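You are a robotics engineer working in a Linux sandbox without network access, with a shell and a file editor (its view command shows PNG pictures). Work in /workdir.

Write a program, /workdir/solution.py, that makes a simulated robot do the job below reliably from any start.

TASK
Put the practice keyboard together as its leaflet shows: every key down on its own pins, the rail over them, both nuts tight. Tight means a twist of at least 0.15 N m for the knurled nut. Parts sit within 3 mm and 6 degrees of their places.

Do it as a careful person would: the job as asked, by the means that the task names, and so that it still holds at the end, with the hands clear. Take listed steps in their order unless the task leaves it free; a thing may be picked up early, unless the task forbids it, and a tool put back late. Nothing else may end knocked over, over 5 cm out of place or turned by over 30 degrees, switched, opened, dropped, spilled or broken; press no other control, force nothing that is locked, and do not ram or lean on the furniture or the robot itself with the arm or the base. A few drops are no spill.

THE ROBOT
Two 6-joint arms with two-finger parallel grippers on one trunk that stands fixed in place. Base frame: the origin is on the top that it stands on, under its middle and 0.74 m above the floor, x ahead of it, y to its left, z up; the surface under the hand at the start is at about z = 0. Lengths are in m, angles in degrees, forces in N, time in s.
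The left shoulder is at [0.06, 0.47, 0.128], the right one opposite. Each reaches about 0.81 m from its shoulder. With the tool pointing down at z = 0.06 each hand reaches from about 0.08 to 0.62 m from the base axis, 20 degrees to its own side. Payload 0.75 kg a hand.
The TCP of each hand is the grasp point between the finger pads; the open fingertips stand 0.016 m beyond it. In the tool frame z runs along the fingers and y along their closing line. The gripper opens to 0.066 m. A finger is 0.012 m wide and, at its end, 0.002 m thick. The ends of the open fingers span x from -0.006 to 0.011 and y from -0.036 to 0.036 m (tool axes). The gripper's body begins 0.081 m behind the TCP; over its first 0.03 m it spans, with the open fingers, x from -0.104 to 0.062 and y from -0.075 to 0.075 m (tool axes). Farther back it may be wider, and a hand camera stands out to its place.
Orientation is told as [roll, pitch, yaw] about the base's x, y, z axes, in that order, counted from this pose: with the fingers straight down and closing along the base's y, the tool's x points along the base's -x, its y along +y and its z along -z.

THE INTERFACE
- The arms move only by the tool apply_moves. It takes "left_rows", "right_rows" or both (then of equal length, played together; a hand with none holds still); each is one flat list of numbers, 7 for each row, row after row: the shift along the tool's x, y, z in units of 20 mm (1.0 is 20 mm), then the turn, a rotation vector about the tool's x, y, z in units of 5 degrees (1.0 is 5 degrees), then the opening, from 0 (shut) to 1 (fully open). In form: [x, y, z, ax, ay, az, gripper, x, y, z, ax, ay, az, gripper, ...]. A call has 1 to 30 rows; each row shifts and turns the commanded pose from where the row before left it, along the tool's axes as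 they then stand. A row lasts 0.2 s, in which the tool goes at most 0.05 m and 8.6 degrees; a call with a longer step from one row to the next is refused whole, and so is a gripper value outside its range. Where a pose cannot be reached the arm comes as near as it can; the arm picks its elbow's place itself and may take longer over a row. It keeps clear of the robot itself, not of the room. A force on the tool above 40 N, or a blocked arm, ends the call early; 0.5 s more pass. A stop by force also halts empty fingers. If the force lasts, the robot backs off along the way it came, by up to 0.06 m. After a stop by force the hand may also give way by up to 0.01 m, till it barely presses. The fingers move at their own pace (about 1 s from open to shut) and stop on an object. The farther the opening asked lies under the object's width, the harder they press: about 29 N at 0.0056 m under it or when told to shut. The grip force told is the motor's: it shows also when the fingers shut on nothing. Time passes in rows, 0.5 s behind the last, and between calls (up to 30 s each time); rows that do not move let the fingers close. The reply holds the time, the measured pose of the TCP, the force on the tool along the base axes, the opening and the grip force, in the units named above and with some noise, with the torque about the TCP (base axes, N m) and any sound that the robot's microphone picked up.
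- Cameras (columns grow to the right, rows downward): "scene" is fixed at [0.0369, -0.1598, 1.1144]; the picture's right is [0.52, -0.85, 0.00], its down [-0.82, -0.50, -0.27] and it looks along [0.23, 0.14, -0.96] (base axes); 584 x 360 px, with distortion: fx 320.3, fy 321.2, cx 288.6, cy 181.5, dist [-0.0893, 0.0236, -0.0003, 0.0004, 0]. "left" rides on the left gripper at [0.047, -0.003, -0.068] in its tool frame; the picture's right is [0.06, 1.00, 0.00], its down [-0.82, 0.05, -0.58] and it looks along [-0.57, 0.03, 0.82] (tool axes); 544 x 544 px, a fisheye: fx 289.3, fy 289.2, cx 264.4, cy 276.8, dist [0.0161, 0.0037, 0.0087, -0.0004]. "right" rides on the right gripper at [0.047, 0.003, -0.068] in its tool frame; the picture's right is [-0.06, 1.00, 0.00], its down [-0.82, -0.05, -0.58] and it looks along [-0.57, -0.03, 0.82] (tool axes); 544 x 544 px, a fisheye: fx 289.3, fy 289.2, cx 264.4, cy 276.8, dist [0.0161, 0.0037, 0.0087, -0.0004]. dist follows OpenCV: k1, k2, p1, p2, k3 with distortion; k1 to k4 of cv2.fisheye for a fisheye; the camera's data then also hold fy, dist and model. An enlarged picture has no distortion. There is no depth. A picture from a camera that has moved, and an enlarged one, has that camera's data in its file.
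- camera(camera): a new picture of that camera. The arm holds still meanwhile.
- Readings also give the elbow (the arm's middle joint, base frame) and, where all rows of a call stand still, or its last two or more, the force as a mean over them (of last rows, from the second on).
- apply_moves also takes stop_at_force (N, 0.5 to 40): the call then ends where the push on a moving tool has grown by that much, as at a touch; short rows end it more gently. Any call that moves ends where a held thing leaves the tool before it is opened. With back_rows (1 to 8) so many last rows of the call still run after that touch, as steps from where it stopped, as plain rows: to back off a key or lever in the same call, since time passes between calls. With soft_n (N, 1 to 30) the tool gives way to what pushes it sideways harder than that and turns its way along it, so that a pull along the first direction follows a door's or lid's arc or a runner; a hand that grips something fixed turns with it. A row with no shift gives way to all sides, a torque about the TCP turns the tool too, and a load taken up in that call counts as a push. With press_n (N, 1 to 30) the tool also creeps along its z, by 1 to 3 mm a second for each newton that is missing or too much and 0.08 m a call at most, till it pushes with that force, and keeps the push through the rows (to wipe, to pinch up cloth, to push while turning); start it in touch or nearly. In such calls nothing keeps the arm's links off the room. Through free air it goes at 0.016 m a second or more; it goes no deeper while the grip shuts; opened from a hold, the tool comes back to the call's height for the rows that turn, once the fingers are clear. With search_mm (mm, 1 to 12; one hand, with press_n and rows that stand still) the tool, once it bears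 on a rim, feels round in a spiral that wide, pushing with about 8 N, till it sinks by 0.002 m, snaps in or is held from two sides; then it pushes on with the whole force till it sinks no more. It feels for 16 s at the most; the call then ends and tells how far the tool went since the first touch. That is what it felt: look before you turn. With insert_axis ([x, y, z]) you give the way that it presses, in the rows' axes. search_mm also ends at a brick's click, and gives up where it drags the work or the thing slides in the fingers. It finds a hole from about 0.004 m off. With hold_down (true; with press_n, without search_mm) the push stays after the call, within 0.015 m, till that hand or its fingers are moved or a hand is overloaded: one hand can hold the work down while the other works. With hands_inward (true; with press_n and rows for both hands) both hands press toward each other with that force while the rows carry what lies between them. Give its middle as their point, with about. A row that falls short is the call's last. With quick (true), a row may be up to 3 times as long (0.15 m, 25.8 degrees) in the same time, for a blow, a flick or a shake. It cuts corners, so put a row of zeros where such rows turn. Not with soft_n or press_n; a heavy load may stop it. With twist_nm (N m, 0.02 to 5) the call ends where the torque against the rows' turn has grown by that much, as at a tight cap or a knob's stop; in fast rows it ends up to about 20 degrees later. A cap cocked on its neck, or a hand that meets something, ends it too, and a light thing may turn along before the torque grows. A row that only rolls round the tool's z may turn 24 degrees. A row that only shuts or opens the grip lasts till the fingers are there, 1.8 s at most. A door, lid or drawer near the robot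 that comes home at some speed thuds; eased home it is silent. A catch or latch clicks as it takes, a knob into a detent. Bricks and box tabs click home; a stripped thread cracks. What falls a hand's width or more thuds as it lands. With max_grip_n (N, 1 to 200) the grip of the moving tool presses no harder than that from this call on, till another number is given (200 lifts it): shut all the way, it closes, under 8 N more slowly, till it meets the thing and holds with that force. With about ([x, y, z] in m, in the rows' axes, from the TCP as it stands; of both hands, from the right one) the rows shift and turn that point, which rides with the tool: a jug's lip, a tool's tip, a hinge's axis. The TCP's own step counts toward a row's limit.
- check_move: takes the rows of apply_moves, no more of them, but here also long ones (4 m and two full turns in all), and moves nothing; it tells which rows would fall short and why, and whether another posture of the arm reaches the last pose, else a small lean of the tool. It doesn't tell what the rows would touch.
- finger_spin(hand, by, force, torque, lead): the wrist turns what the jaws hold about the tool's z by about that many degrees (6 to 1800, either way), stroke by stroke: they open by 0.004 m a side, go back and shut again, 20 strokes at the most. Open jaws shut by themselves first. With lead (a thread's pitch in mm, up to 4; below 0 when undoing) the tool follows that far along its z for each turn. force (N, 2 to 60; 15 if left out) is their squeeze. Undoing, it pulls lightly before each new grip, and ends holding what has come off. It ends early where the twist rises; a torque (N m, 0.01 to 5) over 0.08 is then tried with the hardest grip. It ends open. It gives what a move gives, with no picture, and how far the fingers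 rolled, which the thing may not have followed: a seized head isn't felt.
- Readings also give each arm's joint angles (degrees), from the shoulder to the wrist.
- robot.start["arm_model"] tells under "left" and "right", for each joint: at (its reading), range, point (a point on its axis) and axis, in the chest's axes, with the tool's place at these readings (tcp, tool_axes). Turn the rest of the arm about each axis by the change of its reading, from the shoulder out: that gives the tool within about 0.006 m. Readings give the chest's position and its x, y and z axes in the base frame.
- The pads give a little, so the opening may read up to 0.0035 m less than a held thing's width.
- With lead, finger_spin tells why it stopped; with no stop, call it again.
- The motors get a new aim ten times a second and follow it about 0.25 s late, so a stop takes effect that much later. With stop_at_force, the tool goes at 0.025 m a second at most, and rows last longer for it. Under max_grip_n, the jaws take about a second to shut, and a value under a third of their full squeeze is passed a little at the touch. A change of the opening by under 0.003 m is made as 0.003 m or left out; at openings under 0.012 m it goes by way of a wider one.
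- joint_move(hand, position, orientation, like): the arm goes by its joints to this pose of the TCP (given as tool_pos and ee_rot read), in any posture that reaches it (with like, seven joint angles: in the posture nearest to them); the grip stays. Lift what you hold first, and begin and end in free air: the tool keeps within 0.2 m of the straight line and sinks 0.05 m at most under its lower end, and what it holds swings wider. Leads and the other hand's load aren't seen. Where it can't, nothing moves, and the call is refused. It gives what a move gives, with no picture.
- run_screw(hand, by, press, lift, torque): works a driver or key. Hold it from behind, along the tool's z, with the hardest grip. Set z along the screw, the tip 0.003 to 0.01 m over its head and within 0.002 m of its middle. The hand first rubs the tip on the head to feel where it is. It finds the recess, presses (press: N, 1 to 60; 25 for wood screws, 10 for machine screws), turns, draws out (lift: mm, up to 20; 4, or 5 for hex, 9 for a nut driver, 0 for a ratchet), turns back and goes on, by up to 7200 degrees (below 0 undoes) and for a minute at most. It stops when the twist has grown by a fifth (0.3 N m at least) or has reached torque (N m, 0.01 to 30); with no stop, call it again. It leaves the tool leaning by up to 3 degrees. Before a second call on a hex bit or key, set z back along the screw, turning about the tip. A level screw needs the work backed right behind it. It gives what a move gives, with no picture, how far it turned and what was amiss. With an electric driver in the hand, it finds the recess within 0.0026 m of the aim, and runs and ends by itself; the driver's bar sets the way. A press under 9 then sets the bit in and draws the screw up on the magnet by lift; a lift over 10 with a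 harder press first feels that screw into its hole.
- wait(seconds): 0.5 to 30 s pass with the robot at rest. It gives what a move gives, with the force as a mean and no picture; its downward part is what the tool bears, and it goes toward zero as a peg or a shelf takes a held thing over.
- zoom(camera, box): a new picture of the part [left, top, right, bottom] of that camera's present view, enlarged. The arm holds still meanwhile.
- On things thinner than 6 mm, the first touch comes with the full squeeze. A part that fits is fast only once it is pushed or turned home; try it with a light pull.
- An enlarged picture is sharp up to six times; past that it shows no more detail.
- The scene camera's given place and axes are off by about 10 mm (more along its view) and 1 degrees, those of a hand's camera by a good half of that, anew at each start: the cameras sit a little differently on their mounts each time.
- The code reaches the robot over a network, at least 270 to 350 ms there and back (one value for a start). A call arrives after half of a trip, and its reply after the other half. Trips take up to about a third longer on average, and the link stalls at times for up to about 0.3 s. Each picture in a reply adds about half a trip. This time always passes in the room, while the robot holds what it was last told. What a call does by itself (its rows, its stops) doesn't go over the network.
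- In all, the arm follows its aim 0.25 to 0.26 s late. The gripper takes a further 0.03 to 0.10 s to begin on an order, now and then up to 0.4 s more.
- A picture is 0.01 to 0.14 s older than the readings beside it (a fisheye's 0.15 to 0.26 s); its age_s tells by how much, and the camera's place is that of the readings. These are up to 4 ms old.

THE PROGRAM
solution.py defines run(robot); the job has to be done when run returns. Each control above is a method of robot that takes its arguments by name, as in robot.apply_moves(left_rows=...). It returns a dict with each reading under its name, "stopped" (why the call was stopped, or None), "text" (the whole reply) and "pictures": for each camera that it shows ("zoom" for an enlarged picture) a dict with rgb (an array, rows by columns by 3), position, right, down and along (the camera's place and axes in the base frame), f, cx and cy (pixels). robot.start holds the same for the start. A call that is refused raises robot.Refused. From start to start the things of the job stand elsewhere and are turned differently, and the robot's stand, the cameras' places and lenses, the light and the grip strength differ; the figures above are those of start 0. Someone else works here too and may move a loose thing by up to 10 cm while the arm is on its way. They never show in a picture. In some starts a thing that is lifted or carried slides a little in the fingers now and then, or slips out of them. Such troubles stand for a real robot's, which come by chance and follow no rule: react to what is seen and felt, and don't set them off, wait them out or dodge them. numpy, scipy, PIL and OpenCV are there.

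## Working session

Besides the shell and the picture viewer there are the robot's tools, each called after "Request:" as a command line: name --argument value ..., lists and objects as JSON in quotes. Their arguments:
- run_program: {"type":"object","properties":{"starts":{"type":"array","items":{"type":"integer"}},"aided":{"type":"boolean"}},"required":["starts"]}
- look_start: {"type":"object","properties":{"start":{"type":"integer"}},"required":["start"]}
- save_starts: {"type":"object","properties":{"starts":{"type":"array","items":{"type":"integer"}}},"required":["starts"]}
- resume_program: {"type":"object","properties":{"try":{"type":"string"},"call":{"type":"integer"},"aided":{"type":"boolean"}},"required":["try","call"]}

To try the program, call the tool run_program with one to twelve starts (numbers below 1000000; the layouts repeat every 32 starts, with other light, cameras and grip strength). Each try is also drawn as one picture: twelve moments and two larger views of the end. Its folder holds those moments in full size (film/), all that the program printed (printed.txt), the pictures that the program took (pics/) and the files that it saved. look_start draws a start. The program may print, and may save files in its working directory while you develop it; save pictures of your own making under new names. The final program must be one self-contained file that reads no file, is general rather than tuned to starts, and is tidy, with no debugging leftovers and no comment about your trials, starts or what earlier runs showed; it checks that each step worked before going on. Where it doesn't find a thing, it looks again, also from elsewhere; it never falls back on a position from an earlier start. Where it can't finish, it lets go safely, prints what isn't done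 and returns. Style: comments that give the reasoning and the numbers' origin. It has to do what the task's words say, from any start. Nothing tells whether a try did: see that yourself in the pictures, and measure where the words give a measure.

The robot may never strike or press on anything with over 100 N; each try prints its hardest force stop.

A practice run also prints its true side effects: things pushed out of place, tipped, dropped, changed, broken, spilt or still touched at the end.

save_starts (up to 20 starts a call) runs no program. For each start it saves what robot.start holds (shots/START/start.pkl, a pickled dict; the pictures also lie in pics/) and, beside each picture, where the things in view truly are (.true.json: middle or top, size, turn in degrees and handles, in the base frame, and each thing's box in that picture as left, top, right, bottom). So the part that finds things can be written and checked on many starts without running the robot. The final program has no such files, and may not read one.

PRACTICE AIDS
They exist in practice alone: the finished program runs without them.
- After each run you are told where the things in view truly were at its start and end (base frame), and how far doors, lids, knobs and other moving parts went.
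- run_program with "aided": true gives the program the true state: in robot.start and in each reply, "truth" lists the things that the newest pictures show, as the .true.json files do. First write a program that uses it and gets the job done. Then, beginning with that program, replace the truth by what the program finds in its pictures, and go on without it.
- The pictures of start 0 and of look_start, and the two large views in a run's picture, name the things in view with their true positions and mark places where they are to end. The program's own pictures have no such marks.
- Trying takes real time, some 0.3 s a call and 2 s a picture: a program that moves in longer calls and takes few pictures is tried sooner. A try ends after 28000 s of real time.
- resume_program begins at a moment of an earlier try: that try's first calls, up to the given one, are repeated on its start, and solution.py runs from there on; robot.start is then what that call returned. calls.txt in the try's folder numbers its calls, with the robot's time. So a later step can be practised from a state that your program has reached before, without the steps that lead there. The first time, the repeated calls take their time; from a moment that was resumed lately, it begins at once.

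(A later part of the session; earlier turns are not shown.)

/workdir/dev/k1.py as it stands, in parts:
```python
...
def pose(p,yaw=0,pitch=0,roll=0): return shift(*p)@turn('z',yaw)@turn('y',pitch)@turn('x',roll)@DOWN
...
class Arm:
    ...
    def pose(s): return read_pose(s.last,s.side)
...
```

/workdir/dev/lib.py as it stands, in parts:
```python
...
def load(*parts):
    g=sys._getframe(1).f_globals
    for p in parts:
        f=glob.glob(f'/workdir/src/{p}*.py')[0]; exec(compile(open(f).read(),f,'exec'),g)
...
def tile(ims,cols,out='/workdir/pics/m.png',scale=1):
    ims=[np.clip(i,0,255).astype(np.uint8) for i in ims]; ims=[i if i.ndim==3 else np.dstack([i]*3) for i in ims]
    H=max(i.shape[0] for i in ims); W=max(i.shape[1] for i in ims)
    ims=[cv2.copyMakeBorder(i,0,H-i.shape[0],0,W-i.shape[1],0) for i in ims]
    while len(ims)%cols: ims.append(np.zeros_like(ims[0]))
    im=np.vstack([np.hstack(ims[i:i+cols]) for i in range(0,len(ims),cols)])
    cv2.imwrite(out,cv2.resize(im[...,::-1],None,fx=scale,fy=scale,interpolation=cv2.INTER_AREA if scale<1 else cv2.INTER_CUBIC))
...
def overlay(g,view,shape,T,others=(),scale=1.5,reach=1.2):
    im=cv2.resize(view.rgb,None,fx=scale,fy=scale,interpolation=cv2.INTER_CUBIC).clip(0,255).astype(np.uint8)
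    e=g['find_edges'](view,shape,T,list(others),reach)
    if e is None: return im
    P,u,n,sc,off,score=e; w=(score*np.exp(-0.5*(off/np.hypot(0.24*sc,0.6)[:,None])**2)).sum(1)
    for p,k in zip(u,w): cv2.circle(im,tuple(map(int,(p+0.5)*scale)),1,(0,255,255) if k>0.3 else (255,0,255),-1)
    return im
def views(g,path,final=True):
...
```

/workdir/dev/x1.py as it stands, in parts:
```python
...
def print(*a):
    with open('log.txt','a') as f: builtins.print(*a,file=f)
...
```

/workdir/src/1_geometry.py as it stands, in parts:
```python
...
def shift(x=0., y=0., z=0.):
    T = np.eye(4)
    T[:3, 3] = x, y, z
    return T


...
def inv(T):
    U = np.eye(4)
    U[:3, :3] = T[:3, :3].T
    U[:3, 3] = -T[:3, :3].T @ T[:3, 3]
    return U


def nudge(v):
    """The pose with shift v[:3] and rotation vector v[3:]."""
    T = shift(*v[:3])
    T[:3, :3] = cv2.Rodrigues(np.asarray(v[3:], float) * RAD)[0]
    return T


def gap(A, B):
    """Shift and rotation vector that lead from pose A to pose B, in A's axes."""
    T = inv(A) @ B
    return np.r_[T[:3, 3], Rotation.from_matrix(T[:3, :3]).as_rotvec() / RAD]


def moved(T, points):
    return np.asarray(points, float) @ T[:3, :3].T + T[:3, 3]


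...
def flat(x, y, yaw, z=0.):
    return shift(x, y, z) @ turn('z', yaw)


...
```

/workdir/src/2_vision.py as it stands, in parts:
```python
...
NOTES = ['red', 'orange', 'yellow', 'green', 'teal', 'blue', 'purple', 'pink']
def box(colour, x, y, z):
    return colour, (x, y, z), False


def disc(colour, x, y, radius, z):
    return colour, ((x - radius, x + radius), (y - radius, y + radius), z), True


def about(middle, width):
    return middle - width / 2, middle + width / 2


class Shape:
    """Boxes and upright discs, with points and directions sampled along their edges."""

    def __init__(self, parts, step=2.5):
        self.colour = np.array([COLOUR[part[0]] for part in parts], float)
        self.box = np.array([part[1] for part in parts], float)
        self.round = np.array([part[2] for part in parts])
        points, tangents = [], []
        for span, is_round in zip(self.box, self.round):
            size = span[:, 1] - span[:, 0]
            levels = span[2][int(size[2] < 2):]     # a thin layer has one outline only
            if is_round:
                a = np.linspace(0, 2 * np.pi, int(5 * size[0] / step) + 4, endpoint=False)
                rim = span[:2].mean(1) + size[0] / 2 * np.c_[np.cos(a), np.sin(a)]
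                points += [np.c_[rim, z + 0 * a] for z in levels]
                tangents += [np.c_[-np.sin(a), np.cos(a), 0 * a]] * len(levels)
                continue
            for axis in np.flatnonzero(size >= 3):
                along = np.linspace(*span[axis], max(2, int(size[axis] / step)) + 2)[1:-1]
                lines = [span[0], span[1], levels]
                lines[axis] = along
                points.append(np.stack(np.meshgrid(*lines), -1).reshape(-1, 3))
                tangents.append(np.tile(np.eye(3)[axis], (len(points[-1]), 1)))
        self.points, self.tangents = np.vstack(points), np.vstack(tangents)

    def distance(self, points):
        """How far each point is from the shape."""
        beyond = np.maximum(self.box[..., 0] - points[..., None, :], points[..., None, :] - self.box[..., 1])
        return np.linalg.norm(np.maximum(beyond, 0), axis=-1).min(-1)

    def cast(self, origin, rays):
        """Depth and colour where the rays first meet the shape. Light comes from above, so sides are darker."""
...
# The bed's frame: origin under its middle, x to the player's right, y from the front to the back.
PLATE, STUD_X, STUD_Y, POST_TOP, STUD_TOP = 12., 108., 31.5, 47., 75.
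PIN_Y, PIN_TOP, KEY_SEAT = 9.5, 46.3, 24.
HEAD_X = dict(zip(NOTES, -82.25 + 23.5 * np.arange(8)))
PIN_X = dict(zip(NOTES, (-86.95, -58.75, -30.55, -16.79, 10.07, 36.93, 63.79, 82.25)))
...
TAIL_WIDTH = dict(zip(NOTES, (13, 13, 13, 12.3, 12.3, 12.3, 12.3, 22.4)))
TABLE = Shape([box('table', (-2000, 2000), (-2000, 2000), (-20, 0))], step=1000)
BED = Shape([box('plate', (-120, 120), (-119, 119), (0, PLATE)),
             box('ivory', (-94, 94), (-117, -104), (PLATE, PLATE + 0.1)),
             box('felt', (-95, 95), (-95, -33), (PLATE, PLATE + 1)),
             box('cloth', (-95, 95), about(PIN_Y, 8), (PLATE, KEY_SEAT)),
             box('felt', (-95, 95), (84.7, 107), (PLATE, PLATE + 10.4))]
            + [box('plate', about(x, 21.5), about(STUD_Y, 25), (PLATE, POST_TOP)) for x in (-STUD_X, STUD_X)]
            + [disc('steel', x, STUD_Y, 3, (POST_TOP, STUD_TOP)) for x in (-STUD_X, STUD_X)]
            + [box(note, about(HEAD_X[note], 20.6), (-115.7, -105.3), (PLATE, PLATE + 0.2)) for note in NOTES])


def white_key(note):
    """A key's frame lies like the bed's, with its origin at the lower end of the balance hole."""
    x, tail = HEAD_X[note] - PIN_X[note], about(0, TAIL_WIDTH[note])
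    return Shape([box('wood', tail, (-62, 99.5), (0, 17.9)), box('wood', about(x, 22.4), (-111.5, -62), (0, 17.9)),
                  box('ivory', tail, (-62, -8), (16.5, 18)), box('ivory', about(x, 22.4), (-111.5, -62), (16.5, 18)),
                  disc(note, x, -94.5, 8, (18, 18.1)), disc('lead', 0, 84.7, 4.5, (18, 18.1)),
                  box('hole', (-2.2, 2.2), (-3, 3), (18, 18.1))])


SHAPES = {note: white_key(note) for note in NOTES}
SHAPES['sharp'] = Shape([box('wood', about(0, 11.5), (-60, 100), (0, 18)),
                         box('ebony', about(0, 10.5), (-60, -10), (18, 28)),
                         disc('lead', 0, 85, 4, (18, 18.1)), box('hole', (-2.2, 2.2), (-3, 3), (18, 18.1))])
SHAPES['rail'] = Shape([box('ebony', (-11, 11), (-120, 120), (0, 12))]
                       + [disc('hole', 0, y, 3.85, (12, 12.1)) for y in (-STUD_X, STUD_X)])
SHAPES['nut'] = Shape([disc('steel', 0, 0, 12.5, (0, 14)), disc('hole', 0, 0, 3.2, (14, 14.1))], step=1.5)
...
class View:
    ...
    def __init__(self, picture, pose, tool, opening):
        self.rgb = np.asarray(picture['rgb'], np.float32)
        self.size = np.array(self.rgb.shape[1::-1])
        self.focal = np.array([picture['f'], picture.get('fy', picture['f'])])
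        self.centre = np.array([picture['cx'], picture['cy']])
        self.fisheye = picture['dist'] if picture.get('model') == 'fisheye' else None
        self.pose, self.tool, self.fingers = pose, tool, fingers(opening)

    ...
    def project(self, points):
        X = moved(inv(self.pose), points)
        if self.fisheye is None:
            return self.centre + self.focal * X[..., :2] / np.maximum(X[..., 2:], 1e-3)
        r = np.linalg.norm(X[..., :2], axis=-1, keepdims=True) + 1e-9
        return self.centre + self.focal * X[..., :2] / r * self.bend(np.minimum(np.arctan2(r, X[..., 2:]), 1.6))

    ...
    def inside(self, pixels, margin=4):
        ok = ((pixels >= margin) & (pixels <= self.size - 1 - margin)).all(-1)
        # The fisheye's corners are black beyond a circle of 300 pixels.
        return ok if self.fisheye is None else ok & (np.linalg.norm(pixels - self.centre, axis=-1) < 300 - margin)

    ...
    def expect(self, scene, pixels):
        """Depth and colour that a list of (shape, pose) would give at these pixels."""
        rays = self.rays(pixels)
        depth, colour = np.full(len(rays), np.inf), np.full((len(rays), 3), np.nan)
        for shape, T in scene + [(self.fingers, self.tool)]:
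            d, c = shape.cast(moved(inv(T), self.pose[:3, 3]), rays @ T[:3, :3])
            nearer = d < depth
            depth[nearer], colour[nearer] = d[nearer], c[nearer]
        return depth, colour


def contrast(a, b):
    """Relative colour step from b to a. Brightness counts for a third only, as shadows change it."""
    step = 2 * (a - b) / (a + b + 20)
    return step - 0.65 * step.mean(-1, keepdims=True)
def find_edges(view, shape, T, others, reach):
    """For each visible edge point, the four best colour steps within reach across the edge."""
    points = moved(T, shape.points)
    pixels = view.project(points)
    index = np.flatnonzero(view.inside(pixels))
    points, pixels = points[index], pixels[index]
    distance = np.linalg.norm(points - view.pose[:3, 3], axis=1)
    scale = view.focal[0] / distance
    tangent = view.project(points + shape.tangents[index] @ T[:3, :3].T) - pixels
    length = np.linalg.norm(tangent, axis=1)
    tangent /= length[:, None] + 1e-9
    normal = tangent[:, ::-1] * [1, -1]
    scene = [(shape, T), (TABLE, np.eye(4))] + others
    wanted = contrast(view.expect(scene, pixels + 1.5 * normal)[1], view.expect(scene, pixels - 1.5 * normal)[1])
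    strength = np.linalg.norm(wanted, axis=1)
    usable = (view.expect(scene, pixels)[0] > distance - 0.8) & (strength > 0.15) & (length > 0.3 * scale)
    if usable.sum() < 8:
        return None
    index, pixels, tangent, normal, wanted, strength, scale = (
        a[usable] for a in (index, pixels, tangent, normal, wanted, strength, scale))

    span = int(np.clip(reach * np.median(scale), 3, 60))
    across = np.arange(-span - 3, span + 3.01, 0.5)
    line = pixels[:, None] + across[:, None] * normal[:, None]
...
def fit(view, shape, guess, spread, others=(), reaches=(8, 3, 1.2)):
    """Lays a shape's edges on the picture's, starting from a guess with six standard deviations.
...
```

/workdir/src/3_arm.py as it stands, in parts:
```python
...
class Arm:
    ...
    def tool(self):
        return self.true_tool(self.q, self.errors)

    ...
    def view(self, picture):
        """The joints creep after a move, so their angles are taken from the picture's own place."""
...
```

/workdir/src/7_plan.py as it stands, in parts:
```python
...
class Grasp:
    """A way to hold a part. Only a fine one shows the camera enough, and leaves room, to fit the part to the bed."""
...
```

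View /workdir/pics/m.png

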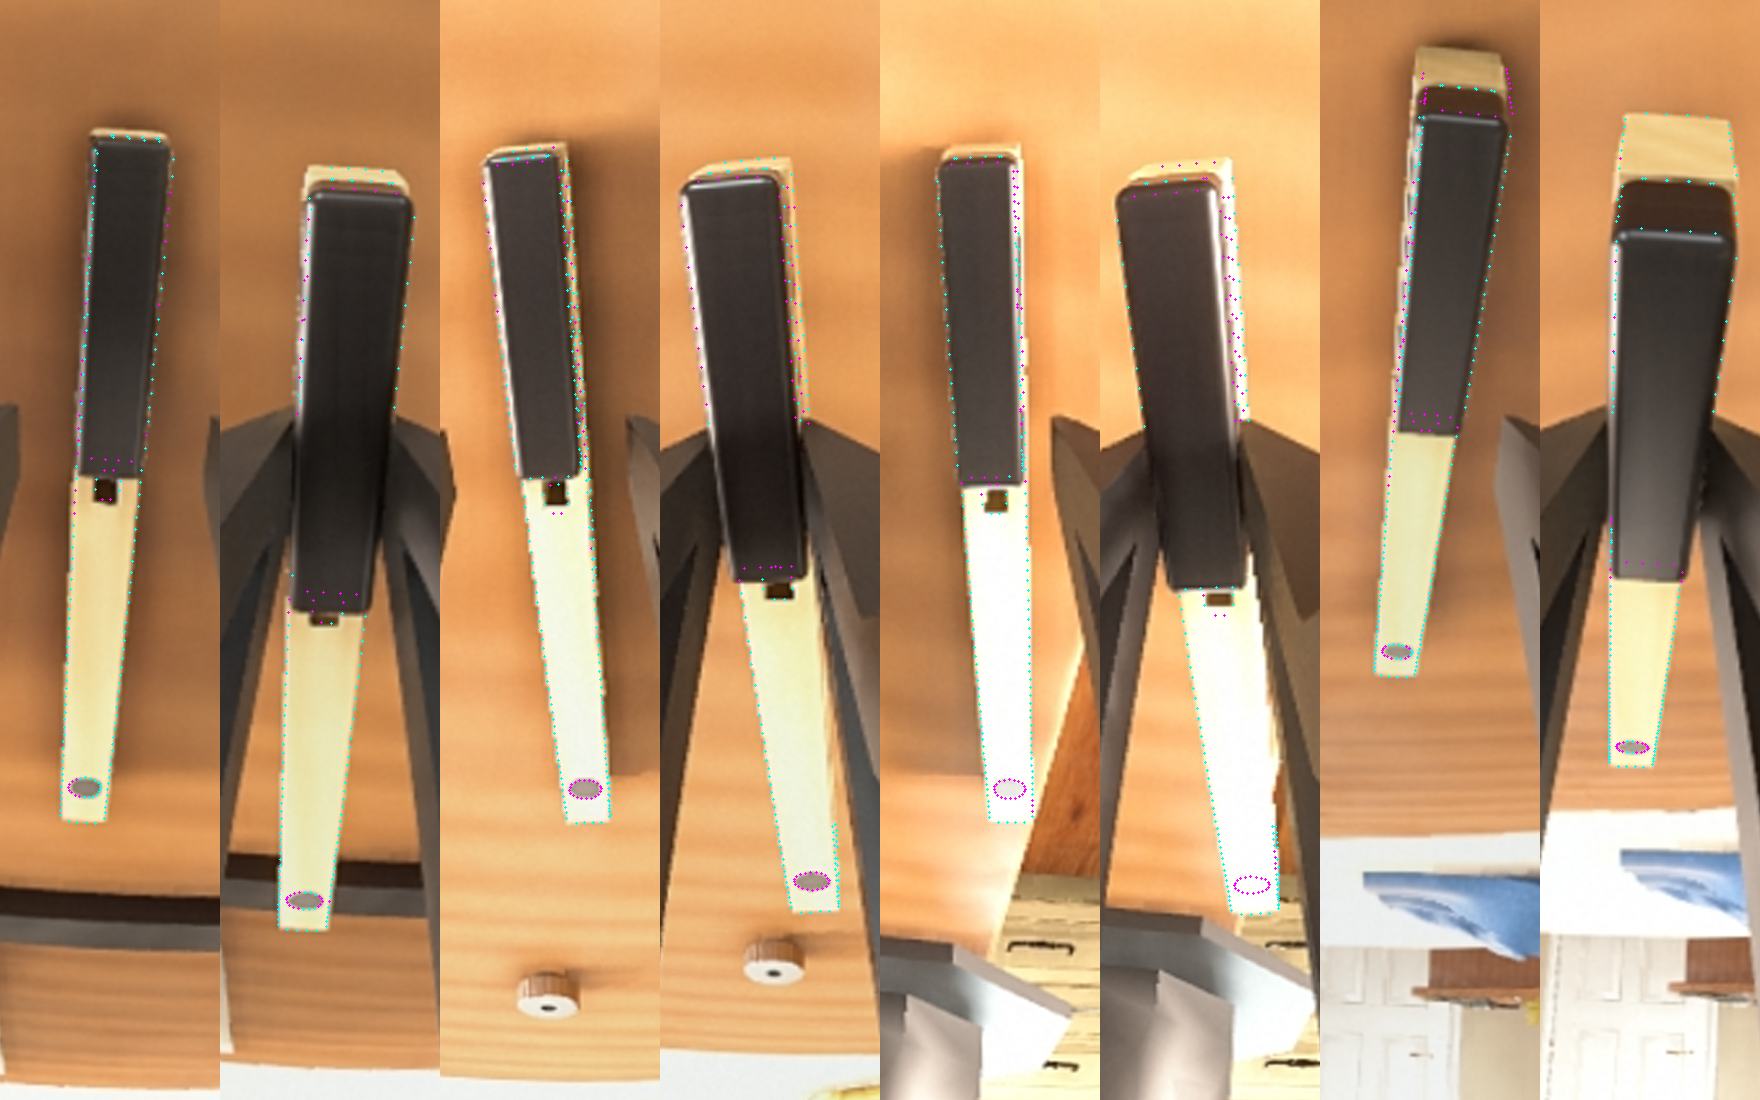

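```bash
cd /workdir; cat >> dev/lib.py <<'E'
def refine(g,make,p0,step,cases,spread=(2,3,3,2,1,1),rounds=3):
    """joint fit of shape parameters and poses; cases = [[view,T,others]]"""
    p=np.array(p0,float); fit,fe,moved,nudge=g['fit'],g['find_edges'],g['moved'],g['nudge']
    for r in range(rounds):
        sh=make(p); Hs=np.diag(1/np.square(np.array(step,float)*6)); b=np.zeros(len(p)); Q=[]
        alt=[make(p+d) for d in np.eye(len(p))*1e-3]
        for c in cases:
            v,T,oth=c; T,q,_=fit(v,sh,T,spread,oth,(3,1.5,1.2)); c[1]=T; Q.append(q)
            e=fe(v,sh,T,oth,2.5 if r==0 else 1.5)
            if e is None: continue
            P,u,n,sc,off,score=e
            idx=[np.flatnonzero((sh.points==x).all(1))[0] for x in P]
            ac=lambda U,X:((v.project(moved(U,X))-u)*n).sum(1)
            J=np.stack([ac(T@nudge(d),P)/0.02 for d in 0.02*np.eye(6)],1)
            K=np.stack([ac(T,a.points[idx])/1e-3 if len(a.points)==len(sh.points) else 0*sc for a in alt],1)
            sg=np.hypot((1.5 if r==0 else 0.7 if r<rounds-1 else 0.4)*sc,0.6); vote=score*np.exp(-0.5*(off/sg[:,None])**2); f=vote.sum(1); w=f/(f+.15)/np.hypot(0.25*sc,0.6)**2/6; m=(vote*off).sum(1)/(f+1e-9)
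            A=J.T@(J*w[:,None])+np.diag(1/np.square(np.array(spread,float))); B=J.T@(K*w[:,None])
            Hs+=K.T@(K*w[:,None])-B.T@np.linalg.solve(A,B); b+=K.T@(w*m)-B.T@np.linalg.solve(A,J.T@(w*m))
        p+=np.linalg.solve(Hs,b); print('q %.2f'%np.mean(Q),p)
    print('sd',np.sqrt(np.diag(np.linalg.inv(Hs)))); return p
E
cat > /tmp/a.py <<'E'
import sys; sys.path.insert(0,'dev')
from lib import *
load(1,2,3,4,5,6,7)
A,V=views(globals(),'runs/013_start0',final=False); C=[]
for n in (110,111,112,119,120,121,128,129,130,137,138,139,146,147,148):
    v=V[n]; k,T=v.log['fits'][0]
    if n in (112,121,130,139,148): T=v.tool@inv(Grasp(-20,20,10,90,{148:-20,121:-10}.get(n,0),0,1,0).pose)
    C.append([v,fit(v,SHAPES[k],T,(2,5,3,5,1,1),reaches=(6,2.5,1.2))[0],[]])
def make(p):
    return Shape([box('wood', about(0, p[0]), (-60, 100), (0, p[1])), box('ebony', about(0, p[2]), (p[3], p[4]), (p[1], 28)),
                         disc('lead', 0, p[5], p[6], (p[1], p[1]+.1)), box('hole', (-2.2, 2.2), (p[7]-3, p[7]+3), (p[1], p[1]+.1))])
refine(globals(),make,[11.51,18.01,10.2,-59.9,-8.2,85,4.1,0],[.3]*8,C,rounds=5)
for c in C: print(c[0].n,c[1][2,3].round(1),np.degrees(np.arccos(c[1][2,2])).round(1),end=' | ')
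C=[[v,v.log['fits'][0][1],[],v.log['fits'][0][0]] for v in V[30:110] if len(v.log['fits'])==1]
for note in ('red','green','blue','pink'):
  def make(p):
    x,tail=HEAD_X[note]-PIN_X[note],about(0,p[0])
    return Shape([box('wood', tail, (p[1], 99.5), (0, 17.9)), box('wood', about(x, p[2]), (-111.5, p[1]), (0, 17.9)),
                  box('ivory', tail, (p[1], p[3]), (16.5, 18)), box('ivory', about(x, p[2]), (-111.5, p[1]), (16.5, 18)),
                  disc(note, x, p[4], p[5], (18, 18.1)), disc('lead', 0, p[6], p[7], (18, 18.1)), box('hole', (-2.2, 2.2), (p[8]-3, p[8]+3), (18, 18.1))])
  print(note); refine(globals(),make,[TAIL_WIDTH[note]+.01,-62.1,22.4,-8.1,-94.5,8.1,84.7,4.55,0],[.3]*9,[c[:3] for c in C if c[3]==note],rounds=2)
E
python3 /tmp/a.py
```

```text
q 0.79 [ 11.92  17.75   9.77 -59.91  -7.68  85.01   3.72   0.19]
q 0.85 [ 12.03  16.8    9.58 -59.99  -8.24  85.23   3.78   0.13]
q 0.86 [ 12.04  16.56   9.49 -60.04  -8.59  85.21   3.78  -0.09]
q 0.86 [ 12.02  16.38   9.43 -60.09  -8.91  85.15   3.78  -0.28]
q 0.86 [ 11.95  16.18   9.44 -60.06  -9.05  85.18   3.8   -0.25]
sd [0.07 0.46 0.09 0.19 0.42 0.42 0.15 0.38]
110 -0.6 1.5 | 111 -0.9 1.2 | 112 46.9 1.7 | 119 0.4 1.9 | 120 1.6 2.1 | 121 47.1 0.8 | 128 -1.5 0.8 | 129 0.8 1.9 | 130 44.6 1.5 | 137 0.7 0.5 | 138 1.0 0.6 | 139 44.5 0.6 | 146 -0.4 1.6 | 147 -0.0 1.0 | 148 45.2 1.9 | red
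q 0.95 [ 13.61 -62.48  22.93  -8.1  -94.62   7.89  84.23   4.24  -1.14]
q 0.96 [ 13.33 -62.61  22.67  -8.26 -94.65   7.91  84.46   4.35  -1.33]
sd [0.07 0.41 0.16 0.55 0.27 0.1  0.48 0.15 0.56]
green
q 0.93 [ 12.82 -62.38  22.86  -7.89 -94.67   7.86  84.57   4.13  -0.95]
q 0.97 [ 12.74 -62.63  22.75  -8.26 -94.65   7.85  84.67   4.31  -1.38]
sd [0.11 0.53 0.22 0.72 0.37 0.13 0.69 0.24 0.72]
blue
q 0.91 [ 12.69 -62.16  22.74  -8.12 -94.54   7.86  84.13   4.04  -0.83]
q 0.92 [ 12.59 -62.33  22.52  -7.98 -94.58   7.94  84.36   4.31  -0.99]
sd [0.11 0.6  0.26 0.8  0.37 0.14 0.64 0.23 0.81]
pink
q 0.98 [ 22.92 -62.12  22.81  -8.09 -94.58   7.84  84.27   4.37  -1.09]
q 0.99 [ 22.59 -62.12  22.51  -8.35 -94.69   7.9   84.47   4.37  -1.4 ]
sd [0.1  1.8  0.16 0.52 0.35 0.1  0.36 0.14 0.54]
```

```bash
cd /workdir; cat > /tmp/a.py <<'E'
import sys; sys.path.insert(0,'dev')
from lib import *
load(1,2,3,4,5,6,7)
A,V=views(globals(),'runs/013_start0',final=False); C=[]
for n in (110,111,112,119,120,121,128,129,130,137,138,139,146,147,148):
    v=V[n]; k,T=v.log['fits'][0]
    if n in (112,121,130,139,148): T=v.tool@inv(Grasp(-20,20,10,90,{148:-20,121:-10}.get(n,0),0,1,0).pose)
    C.append([v,fit(v,SHAPES[k],T,(2,5,3,5,1,1),reaches=(6,2.5,1.2))[0],[]])
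def make(p):
    return Shape([box('wood', about(0, p[0]), (-60, 100), (0, 18)), box('ebony', about(0, p[1]), (-60, p[2]), (18, 28)),
                         disc('lead', 0, 85, 3.8, (18, 18.1)), box('hole', (-2.2, 2.2), (p[3]-3, p[3]+3), (18, 18.1))])
refine(globals(),make,[11.91,9.6,-8.2,0],[.3]*4,C,rounds=3)
for c in C: print(c[0].n,c[1][2,3].round(1),np.degrees(np.arccos(c[1][2,2])).round(1),end=' | ')
C=[]
for run,bed in (('013_start0',flat(302.78,-20.75,-97.66)),('013_start2',flat(313.16,-203.84,-88.78))):
    A,V=views(globals(),'runs/'+run)
    C+=[[v,bed,[]] for v in V[12:30]]
def make(p):
    return Shape([box('plate', (-120, 120), (-119, 119), (0, PLATE)),
             box('ivory', (-p[0], p[0]), (p[1], p[2]), (PLATE, PLATE + 0.1)),
             box('felt', (-95, 95), (-95, p[3]), (PLATE, PLATE + 1)),
             box('cloth', (-p[4], p[4]), (p[5],p[6]), (PLATE, p[7])),
             box('felt', (-p[8], p[8]), (p[9], p[10]), (PLATE, p[11]))]
            + [box('plate', about(x, p[12]), about(p[13], p[14]), (PLATE, POST_TOP)) for x in (-STUD_X, STUD_X)]
            + [disc('steel', x*p[15], p[16], 3, (POST_TOP, p[17])) for x in (-1, 1)]
            + [box(note, about(HEAD_X[note], p[18]), (p[19], p[20]), (PLATE, PLATE + 0.2)) for note in NOTES])
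print(); refine(globals(),make,[94,-117,-104,-33,95.1,5.4,13.2,23.7,95.1,84.6,107,22.7,21.5,31.5,25.1,108,31.5,74.9,20.6,-115.7,-105.3],[.3]*21,C,spread=(2,2,2,.5,.5,.5),rounds=3)
tile([overlay(globals(),c[0],BED,c[1],scale=1.7) for c in (C[4],C[12],C[22],C[31])],2)
E
python3 /tmp/a.py
```

```text
q 0.85 [12.17  9.46 -8.09 -0.47]
q 0.85 [12.04  9.49 -8.11 -0.44]
q 0.85 [11.94  9.52 -8.13 -0.44]
sd [0.07 0.08 0.33 0.31]
110 -1.6 1.9 | 111 -2.3 1.3 | 112 45.8 1.0 | 119 -1.0 0.8 | 120 0.6 2.0 | 121 46.0 0.7 | 128 -3.6 0.2 | 129 -0.7 1.7 | 130 43.3 1.5 | 137 -0.8 0.8 | 138 -0.1 0.9 | 139 42.8 0.9 | 146 -1.9 1.7 | 147 -0.6 1.2 | 148 44.3 2.0 | 
q 0.60 [  93.91 -116.96 -104.07  -32.78   94.76    5.24   13.02   22.32   94.77   84.4   106.9    22.89   20.86   31.27   25.17  108.04   31.23   73.53   18.38 -115.99 -105.04]
q 0.64 [  94.34 -117.1  -103.97  -32.75   94.69    5.28   13.04   21.98   94.82   84.46  107.11   22.54   20.34   31.33   25.4   108.14   31.31   72.9    18.18 -116.17 -104.72]
q 0.65 [  94.41 -117.39 -103.85  -32.79   94.69    5.28   13.05   21.91   94.86   84.47  107.18   22.36   20.15   31.34   25.49  108.23   31.37   72.61   18.12 -116.23 -104.49]
sd [0.12 0.05 0.05 0.05 0.12 0.06 0.07 0.09 0.08 0.08 0.1  0.08 0.15 0.08 0.12 0.08 0.1  0.13 0.08 0.06 0.06]
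```

View /workdir/pics/m.png

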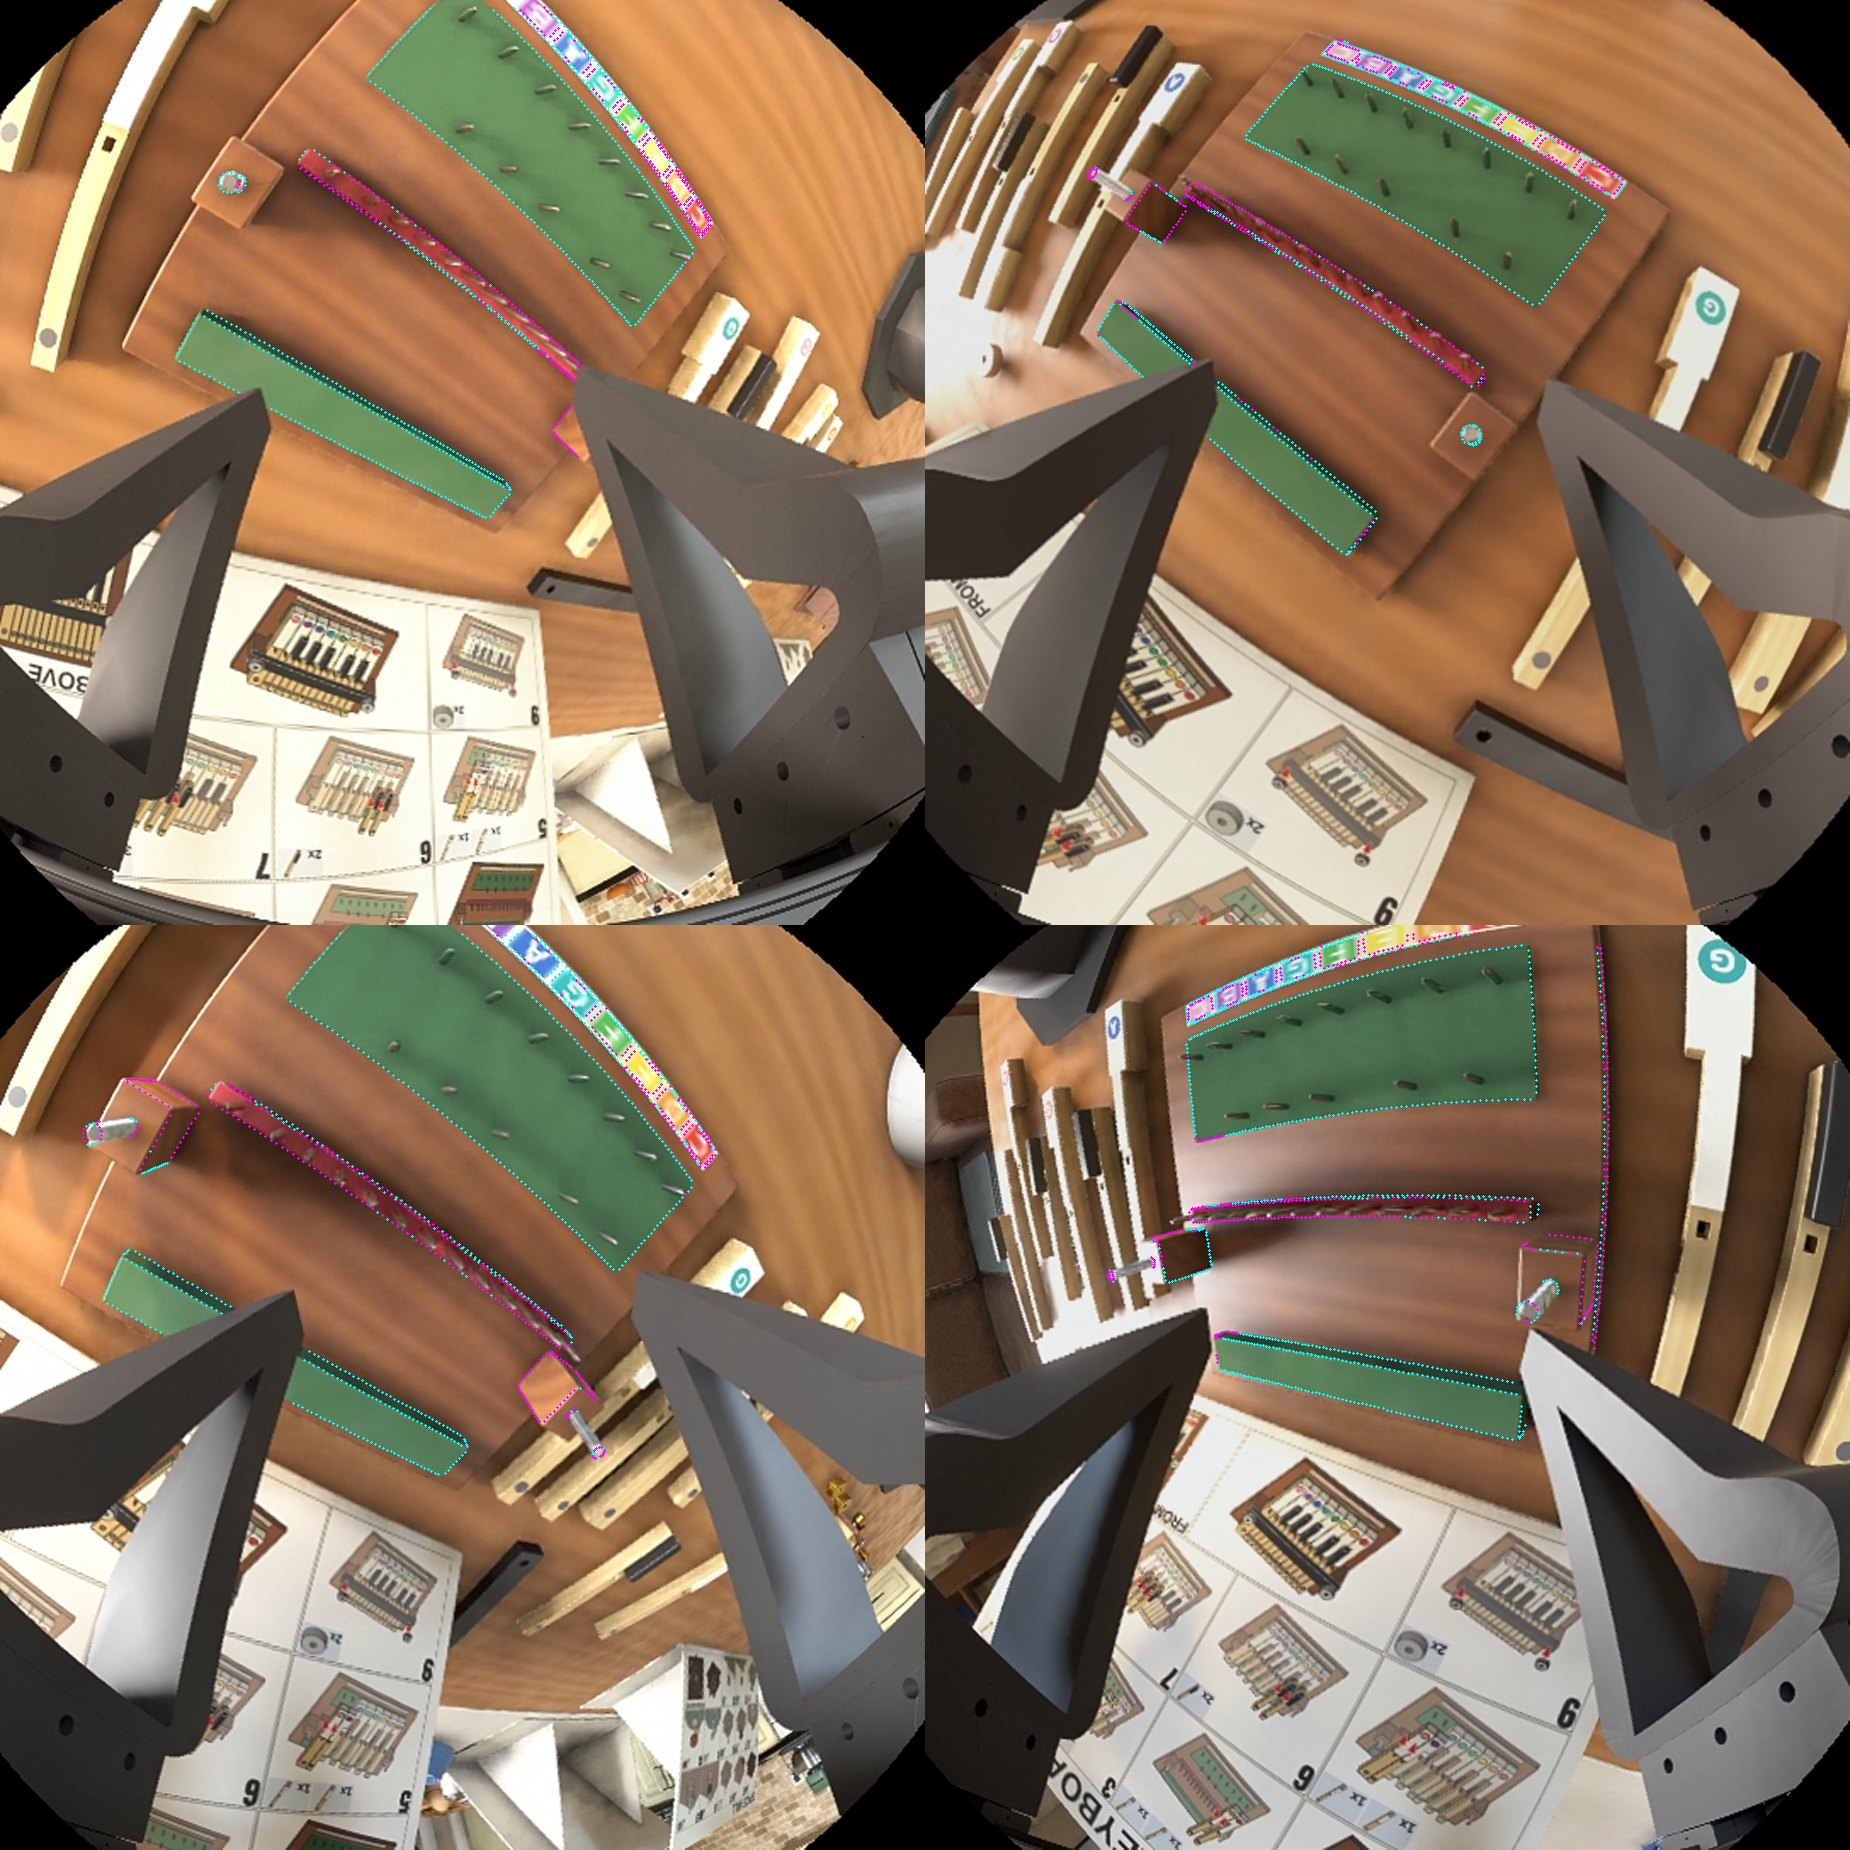

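```bash
cd /workdir; awk 'NR>280 && NR<375 {printf "%s%.1f ", substr($4,1,1), $2-p} {p=$2}' runs/013_start0/calls.txt; echo; python3 - <<'E'
s=open('/workdir/src/2_vision.py').read()
s=s.replace("12., 108., 31.5, 47., 75.","12., 108., 31.3, 47., 74.").replace("PIN_Y, PIN_TOP, KEY_SEAT = 9.5,","PIN_Y, PIN_TOP, KEY_SEAT = 9.3,")
s=s.replace("box('felt', (-95, 95), (-95, -33), (PLATE, PLATE + 1))","box('felt', (-95, 95), (-95, -32.8), (PLATE, PLATE + 1))")
s=s.replace("about(PIN_Y, 8), (PLATE, KEY_SEAT))","about(PIN_Y, 7.8), (PLATE, 23))").replace("(84.7, 107), (PLATE, PLATE + 10.4))","(84.5, 107), (PLATE, 22.6))").replace("about(x, 21.5)","about(x, 20.5)").replace("about(HEAD_X[note], 20.6), (-115.7, -105.3)","about(HEAD_X[note], 20), (-115.8, -105.1)")
a=s.index("def white_key"); b=s.index("SHAPES['rail']")
s=s[:a]+'''def white_key(note):
    """A key's frame lies like the bed's, with its origin at the lower end of the balance hole."""
    x = HEAD_X[note] - PIN_X[note]
    head, tail = about(x, 22.4 + GLARE), about(0, TAIL_WIDTH[note] + GLARE)
    return Shape([box('wood', tail, (-62.4, 99.5), (0, 17.9)), box('wood', head, (-111.5, -62.4), (0, 17.9)),
                  box('ivory', tail, (-62.4, -8.2), (16.5, 18)), box('ivory', head, (-111.5, -62.4), (16.5, 18)),
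                  disc(note, x, -94.6, 7.9, (18, 18.1)), disc('lead', 0, 84.5, 4.3, (18, 18.1)), HOLE])


GLARE = 0.3     # pale things look this much wider than they are
HOLE = box('hole', (-2.2, 2.2), (-3.5, 2.2), (18, 18.1))
SHAPES = {note: white_key(note) for note in NOTES}
SHAPES['sharp'] = Shape([box('wood', about(0, 11.5 + GLARE), (-60, 100), (0, 18)),
                         box('ebony', about(0, 9.6), (-60, -8.1), (18, 28)), disc('lead', 0, 85, 3.8, (18, 18.1)), HOLE])
'''+s[b:]
s=s.replace('''    def __init__(self, parts, step=2.5):
''','''    def __init__(self, parts, step=2.5):
        self.parts = parts
''')
s=s.replace('''    def distance(self, points):''','''    def parts_at(self, T):
        """The boxes and discs after a shift and any number of quarter turns."""
        return [(colour, np.sort(moved(T, np.transpose(span)), axis=0).T, is_round)
                for colour, span, is_round in self.parts]

    def distance(self, points):''')
# cheaper visibility: hidden points first, and skip shapes that no ray comes near
s=s.replace('''        for shape, T in scene + [(self.fingers, self.tool)]:
            d, c = shape.cast(moved(inv(T), self.pose[:3, 3]), rays @ T[:3, :3])
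            nearer = d < depth
            depth[nearer], colour[nearer] = d[nearer], c[nearer]
''','''        for shape, T in scene + [(self.fingers, self.tool)]:
            origin, turned = moved(inv(T), self.pose[:3, 3]), rays @ T[:3, :3]
            with np.errstate(all='ignore'):     # only rays that meet the shape's bounding box are worth casting
                t = (shape.bounds - origin)[:, None] / turned
            near = np.flatnonzero(np.maximum(np.minimum(*t).max(1), 0) < np.minimum(np.maximum(*t).min(1), depth))
            if len(near):
                d, c = shape.cast(origin, turned[near])
                nearer = d < depth[near]
                depth[near[nearer]], colour[near[nearer]] = d[nearer], c[nearer]
''')
s=s.replace('''        points, tangents = [], []
''','''        self.bounds = np.array([self.box[..., 0].min(0), self.box[..., 1].max(0)])
        points, tangents = [], []
''')
s=s.replace('''    index = np.flatnonzero(view.inside(pixels))
    points, pixels = points[index], pixels[index]
    distance = np.linalg.norm(points - view.pose[:3, 3], axis=1)
    scale = view.focal[0] / distance
''','''    distance = np.linalg.norm(points - view.pose[:3, 3], axis=1)
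    scene = [(shape, T)] + others + [(TABLE, np.eye(4))]
    index = np.flatnonzero(view.inside(pixels))
    index = index[view.expect(scene, pixels[index])[0] > distance[index] - 0.8]
    points, pixels, scale = points[index], pixels[index], view.focal[0] / distance[index]
''').replace('''    scene = [(shape, T), (TABLE, np.eye(4))] + others
''','').replace("usable = (view.expect(scene, pixels)[0] > distance - 0.8) & (strength > 0.15)","usable = (strength > 0.15)")
open('/workdir/src/2_vision.py','w').write(s)
E
cat > /tmp/a.py <<'E'
import sys; sys.path.insert(0,'dev')
from lib import *
load(1,2,3,4,5,6,7)
A,V=views(globals(),'runs/013_start0',final=False); bed=flat(302.78,-20.75,-97.66)
for n,seated in ((37,[]),(38,[]),(39,[]),(82,['teal']),(83,['teal']),(84,['teal']),(87,['teal','blue']),(91,['teal','blue']),(92,['teal','blue']),(93,['teal','blue']),(104,['teal','blue','purple']),(105,['teal','blue','purple']),(109,['teal','blue','purple','pink']),(140,['teal','blue','purple','pink']),(141,['teal','blue','purple','pink'])):
    v=V[n]; k,T=[f for f in v.log['fits'] if f[0]!='bed'][0]
    S=Shape(BED.parts+[p for s in seated for p in SHAPES[s].parts_at(shift(PIN_X[s],PIN_Y,KEY_SEAT))],4)
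    t=time.time(); U,q,H=fit(v,S,bed,(2.5,2.5,1.5,.3,.3,.6),[] if k in seated else [(SHAPES[k],T)],(4,2,1.2)); print(n,'%.2f %.2fs'%(q,time.time()-t),gap(bed,U),np.sqrt(np.diag(np.linalg.inv(H))))
E
python3 /tmp/a.py
```

```text
c0.3 a5.6 a1.8 a3.0 a2.0 c0.3 a2.3 c0.3 a2.5 a2.2 a1.2 a2.4 c0.3 a3.1 a2.2 c0.2 a2.8 a2.2 a2.2 a2.2 a2.2 a2.2 a2.2 a2.2 c0.2 a2.8 a2.2 a2.2 a2.2 a2.2 c0.3 a3.0 c0.3 a3.1 c0.3 a2.0 a2.6 a1.8 c0.3 a4.0 a2.1 c0.2 a2.5 c0.3 a2.5 a2.2 a1.4 a2.4 c0.3 a4.0 a2.2 c0.3 a2.6 a2.2 a2.2 a2.2 a2.2 a2.2 a2.2 a2.2 c0.3 a2.6 c0.2 a3.2 c0.3 a2.9 c0.3 a2.0 a2.6 a1.8 c0.3 a4.8 a1.9 a3.2 a2.0 c0.3 a2.2 c0.3 a2.5 a2.2 a1.2 a2.4 c0.3 a6.0 a2.9 c0.3 a2.4 a1.2 a2.7 a7.1 a1.4 a1.8 a4.7 a2.0 
37 0.52 0.03s [-0.74  0.   -0.51  0.03  0.16  0.03] [1.32 0.16 0.39 0.23 0.26 0.17]
38 0.53 0.03s [ 0.18  0.14 -0.33  0.12  0.14 -0.  ] [1.34 0.19 0.43 0.24 0.26 0.18]
39 0.50 0.03s [-0.61  0.26 -0.35  0.11  0.13  0.03] [1.36 0.19 0.46 0.24 0.26 0.17]
82 0.48 0.05s [ 0.04 -0.27  0.08  0.2   0.29  0.19] [0.13 0.14 0.28 0.18 0.15 0.09]
83 0.48 0.05s [ 0.04 -0.19  0.4   0.19  0.25  0.21] [0.14 0.14 0.27 0.18 0.14 0.1 ]
84 0.47 0.05s [-0.09 -0.12  0.4   0.23  0.32  0.23] [0.13 0.14 0.28 0.18 0.15 0.09]
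87 0.56 0.09s [-0.14  0.02 -0.29  0.12 -0.15  0.04] [0.1  0.1  0.22 0.12 0.14 0.05]
91 0.52 0.06s [0.18 0.16 0.18 0.22 0.12 0.14] [0.14 0.15 0.27 0.19 0.16 0.09]
92 0.50 0.06s [-0.11  0.09  0.32  0.24  0.1   0.19] [0.14 0.16 0.29 0.18 0.16 0.1 ]
93 0.53 0.06s [-0.2  -0.04 -0.28  0.22 -0.04  0.24] [0.14 0.16 0.3  0.18 0.18 0.1 ]
104 0.55 0.08s [-0.2   0.05 -0.7   0.11  0.21  0.06] [0.21 0.17 0.26 0.21 0.21 0.09]
105 0.54 0.08s [-0.39  0.1  -0.69 -0.    0.15  0.07] [0.24 0.18 0.28 0.2  0.23 0.11]
109 0.55 0.14s [-0.71 -0.08 -1.22 -0.14  0.35  0.09] [0.11 0.12 0.19 0.15 0.14 0.05]
140 0.58 0.11s [ 0.04  0.59 -1.39 -0.51  0.01 -0.09] [0.17 0.15 0.3  0.18 0.2  0.08]
141 0.58 0.11s [-0.05  0.67 -1.44 -0.6   0.05 -0.17] [0.15 0.13 0.26 0.16 0.18 0.07]
```

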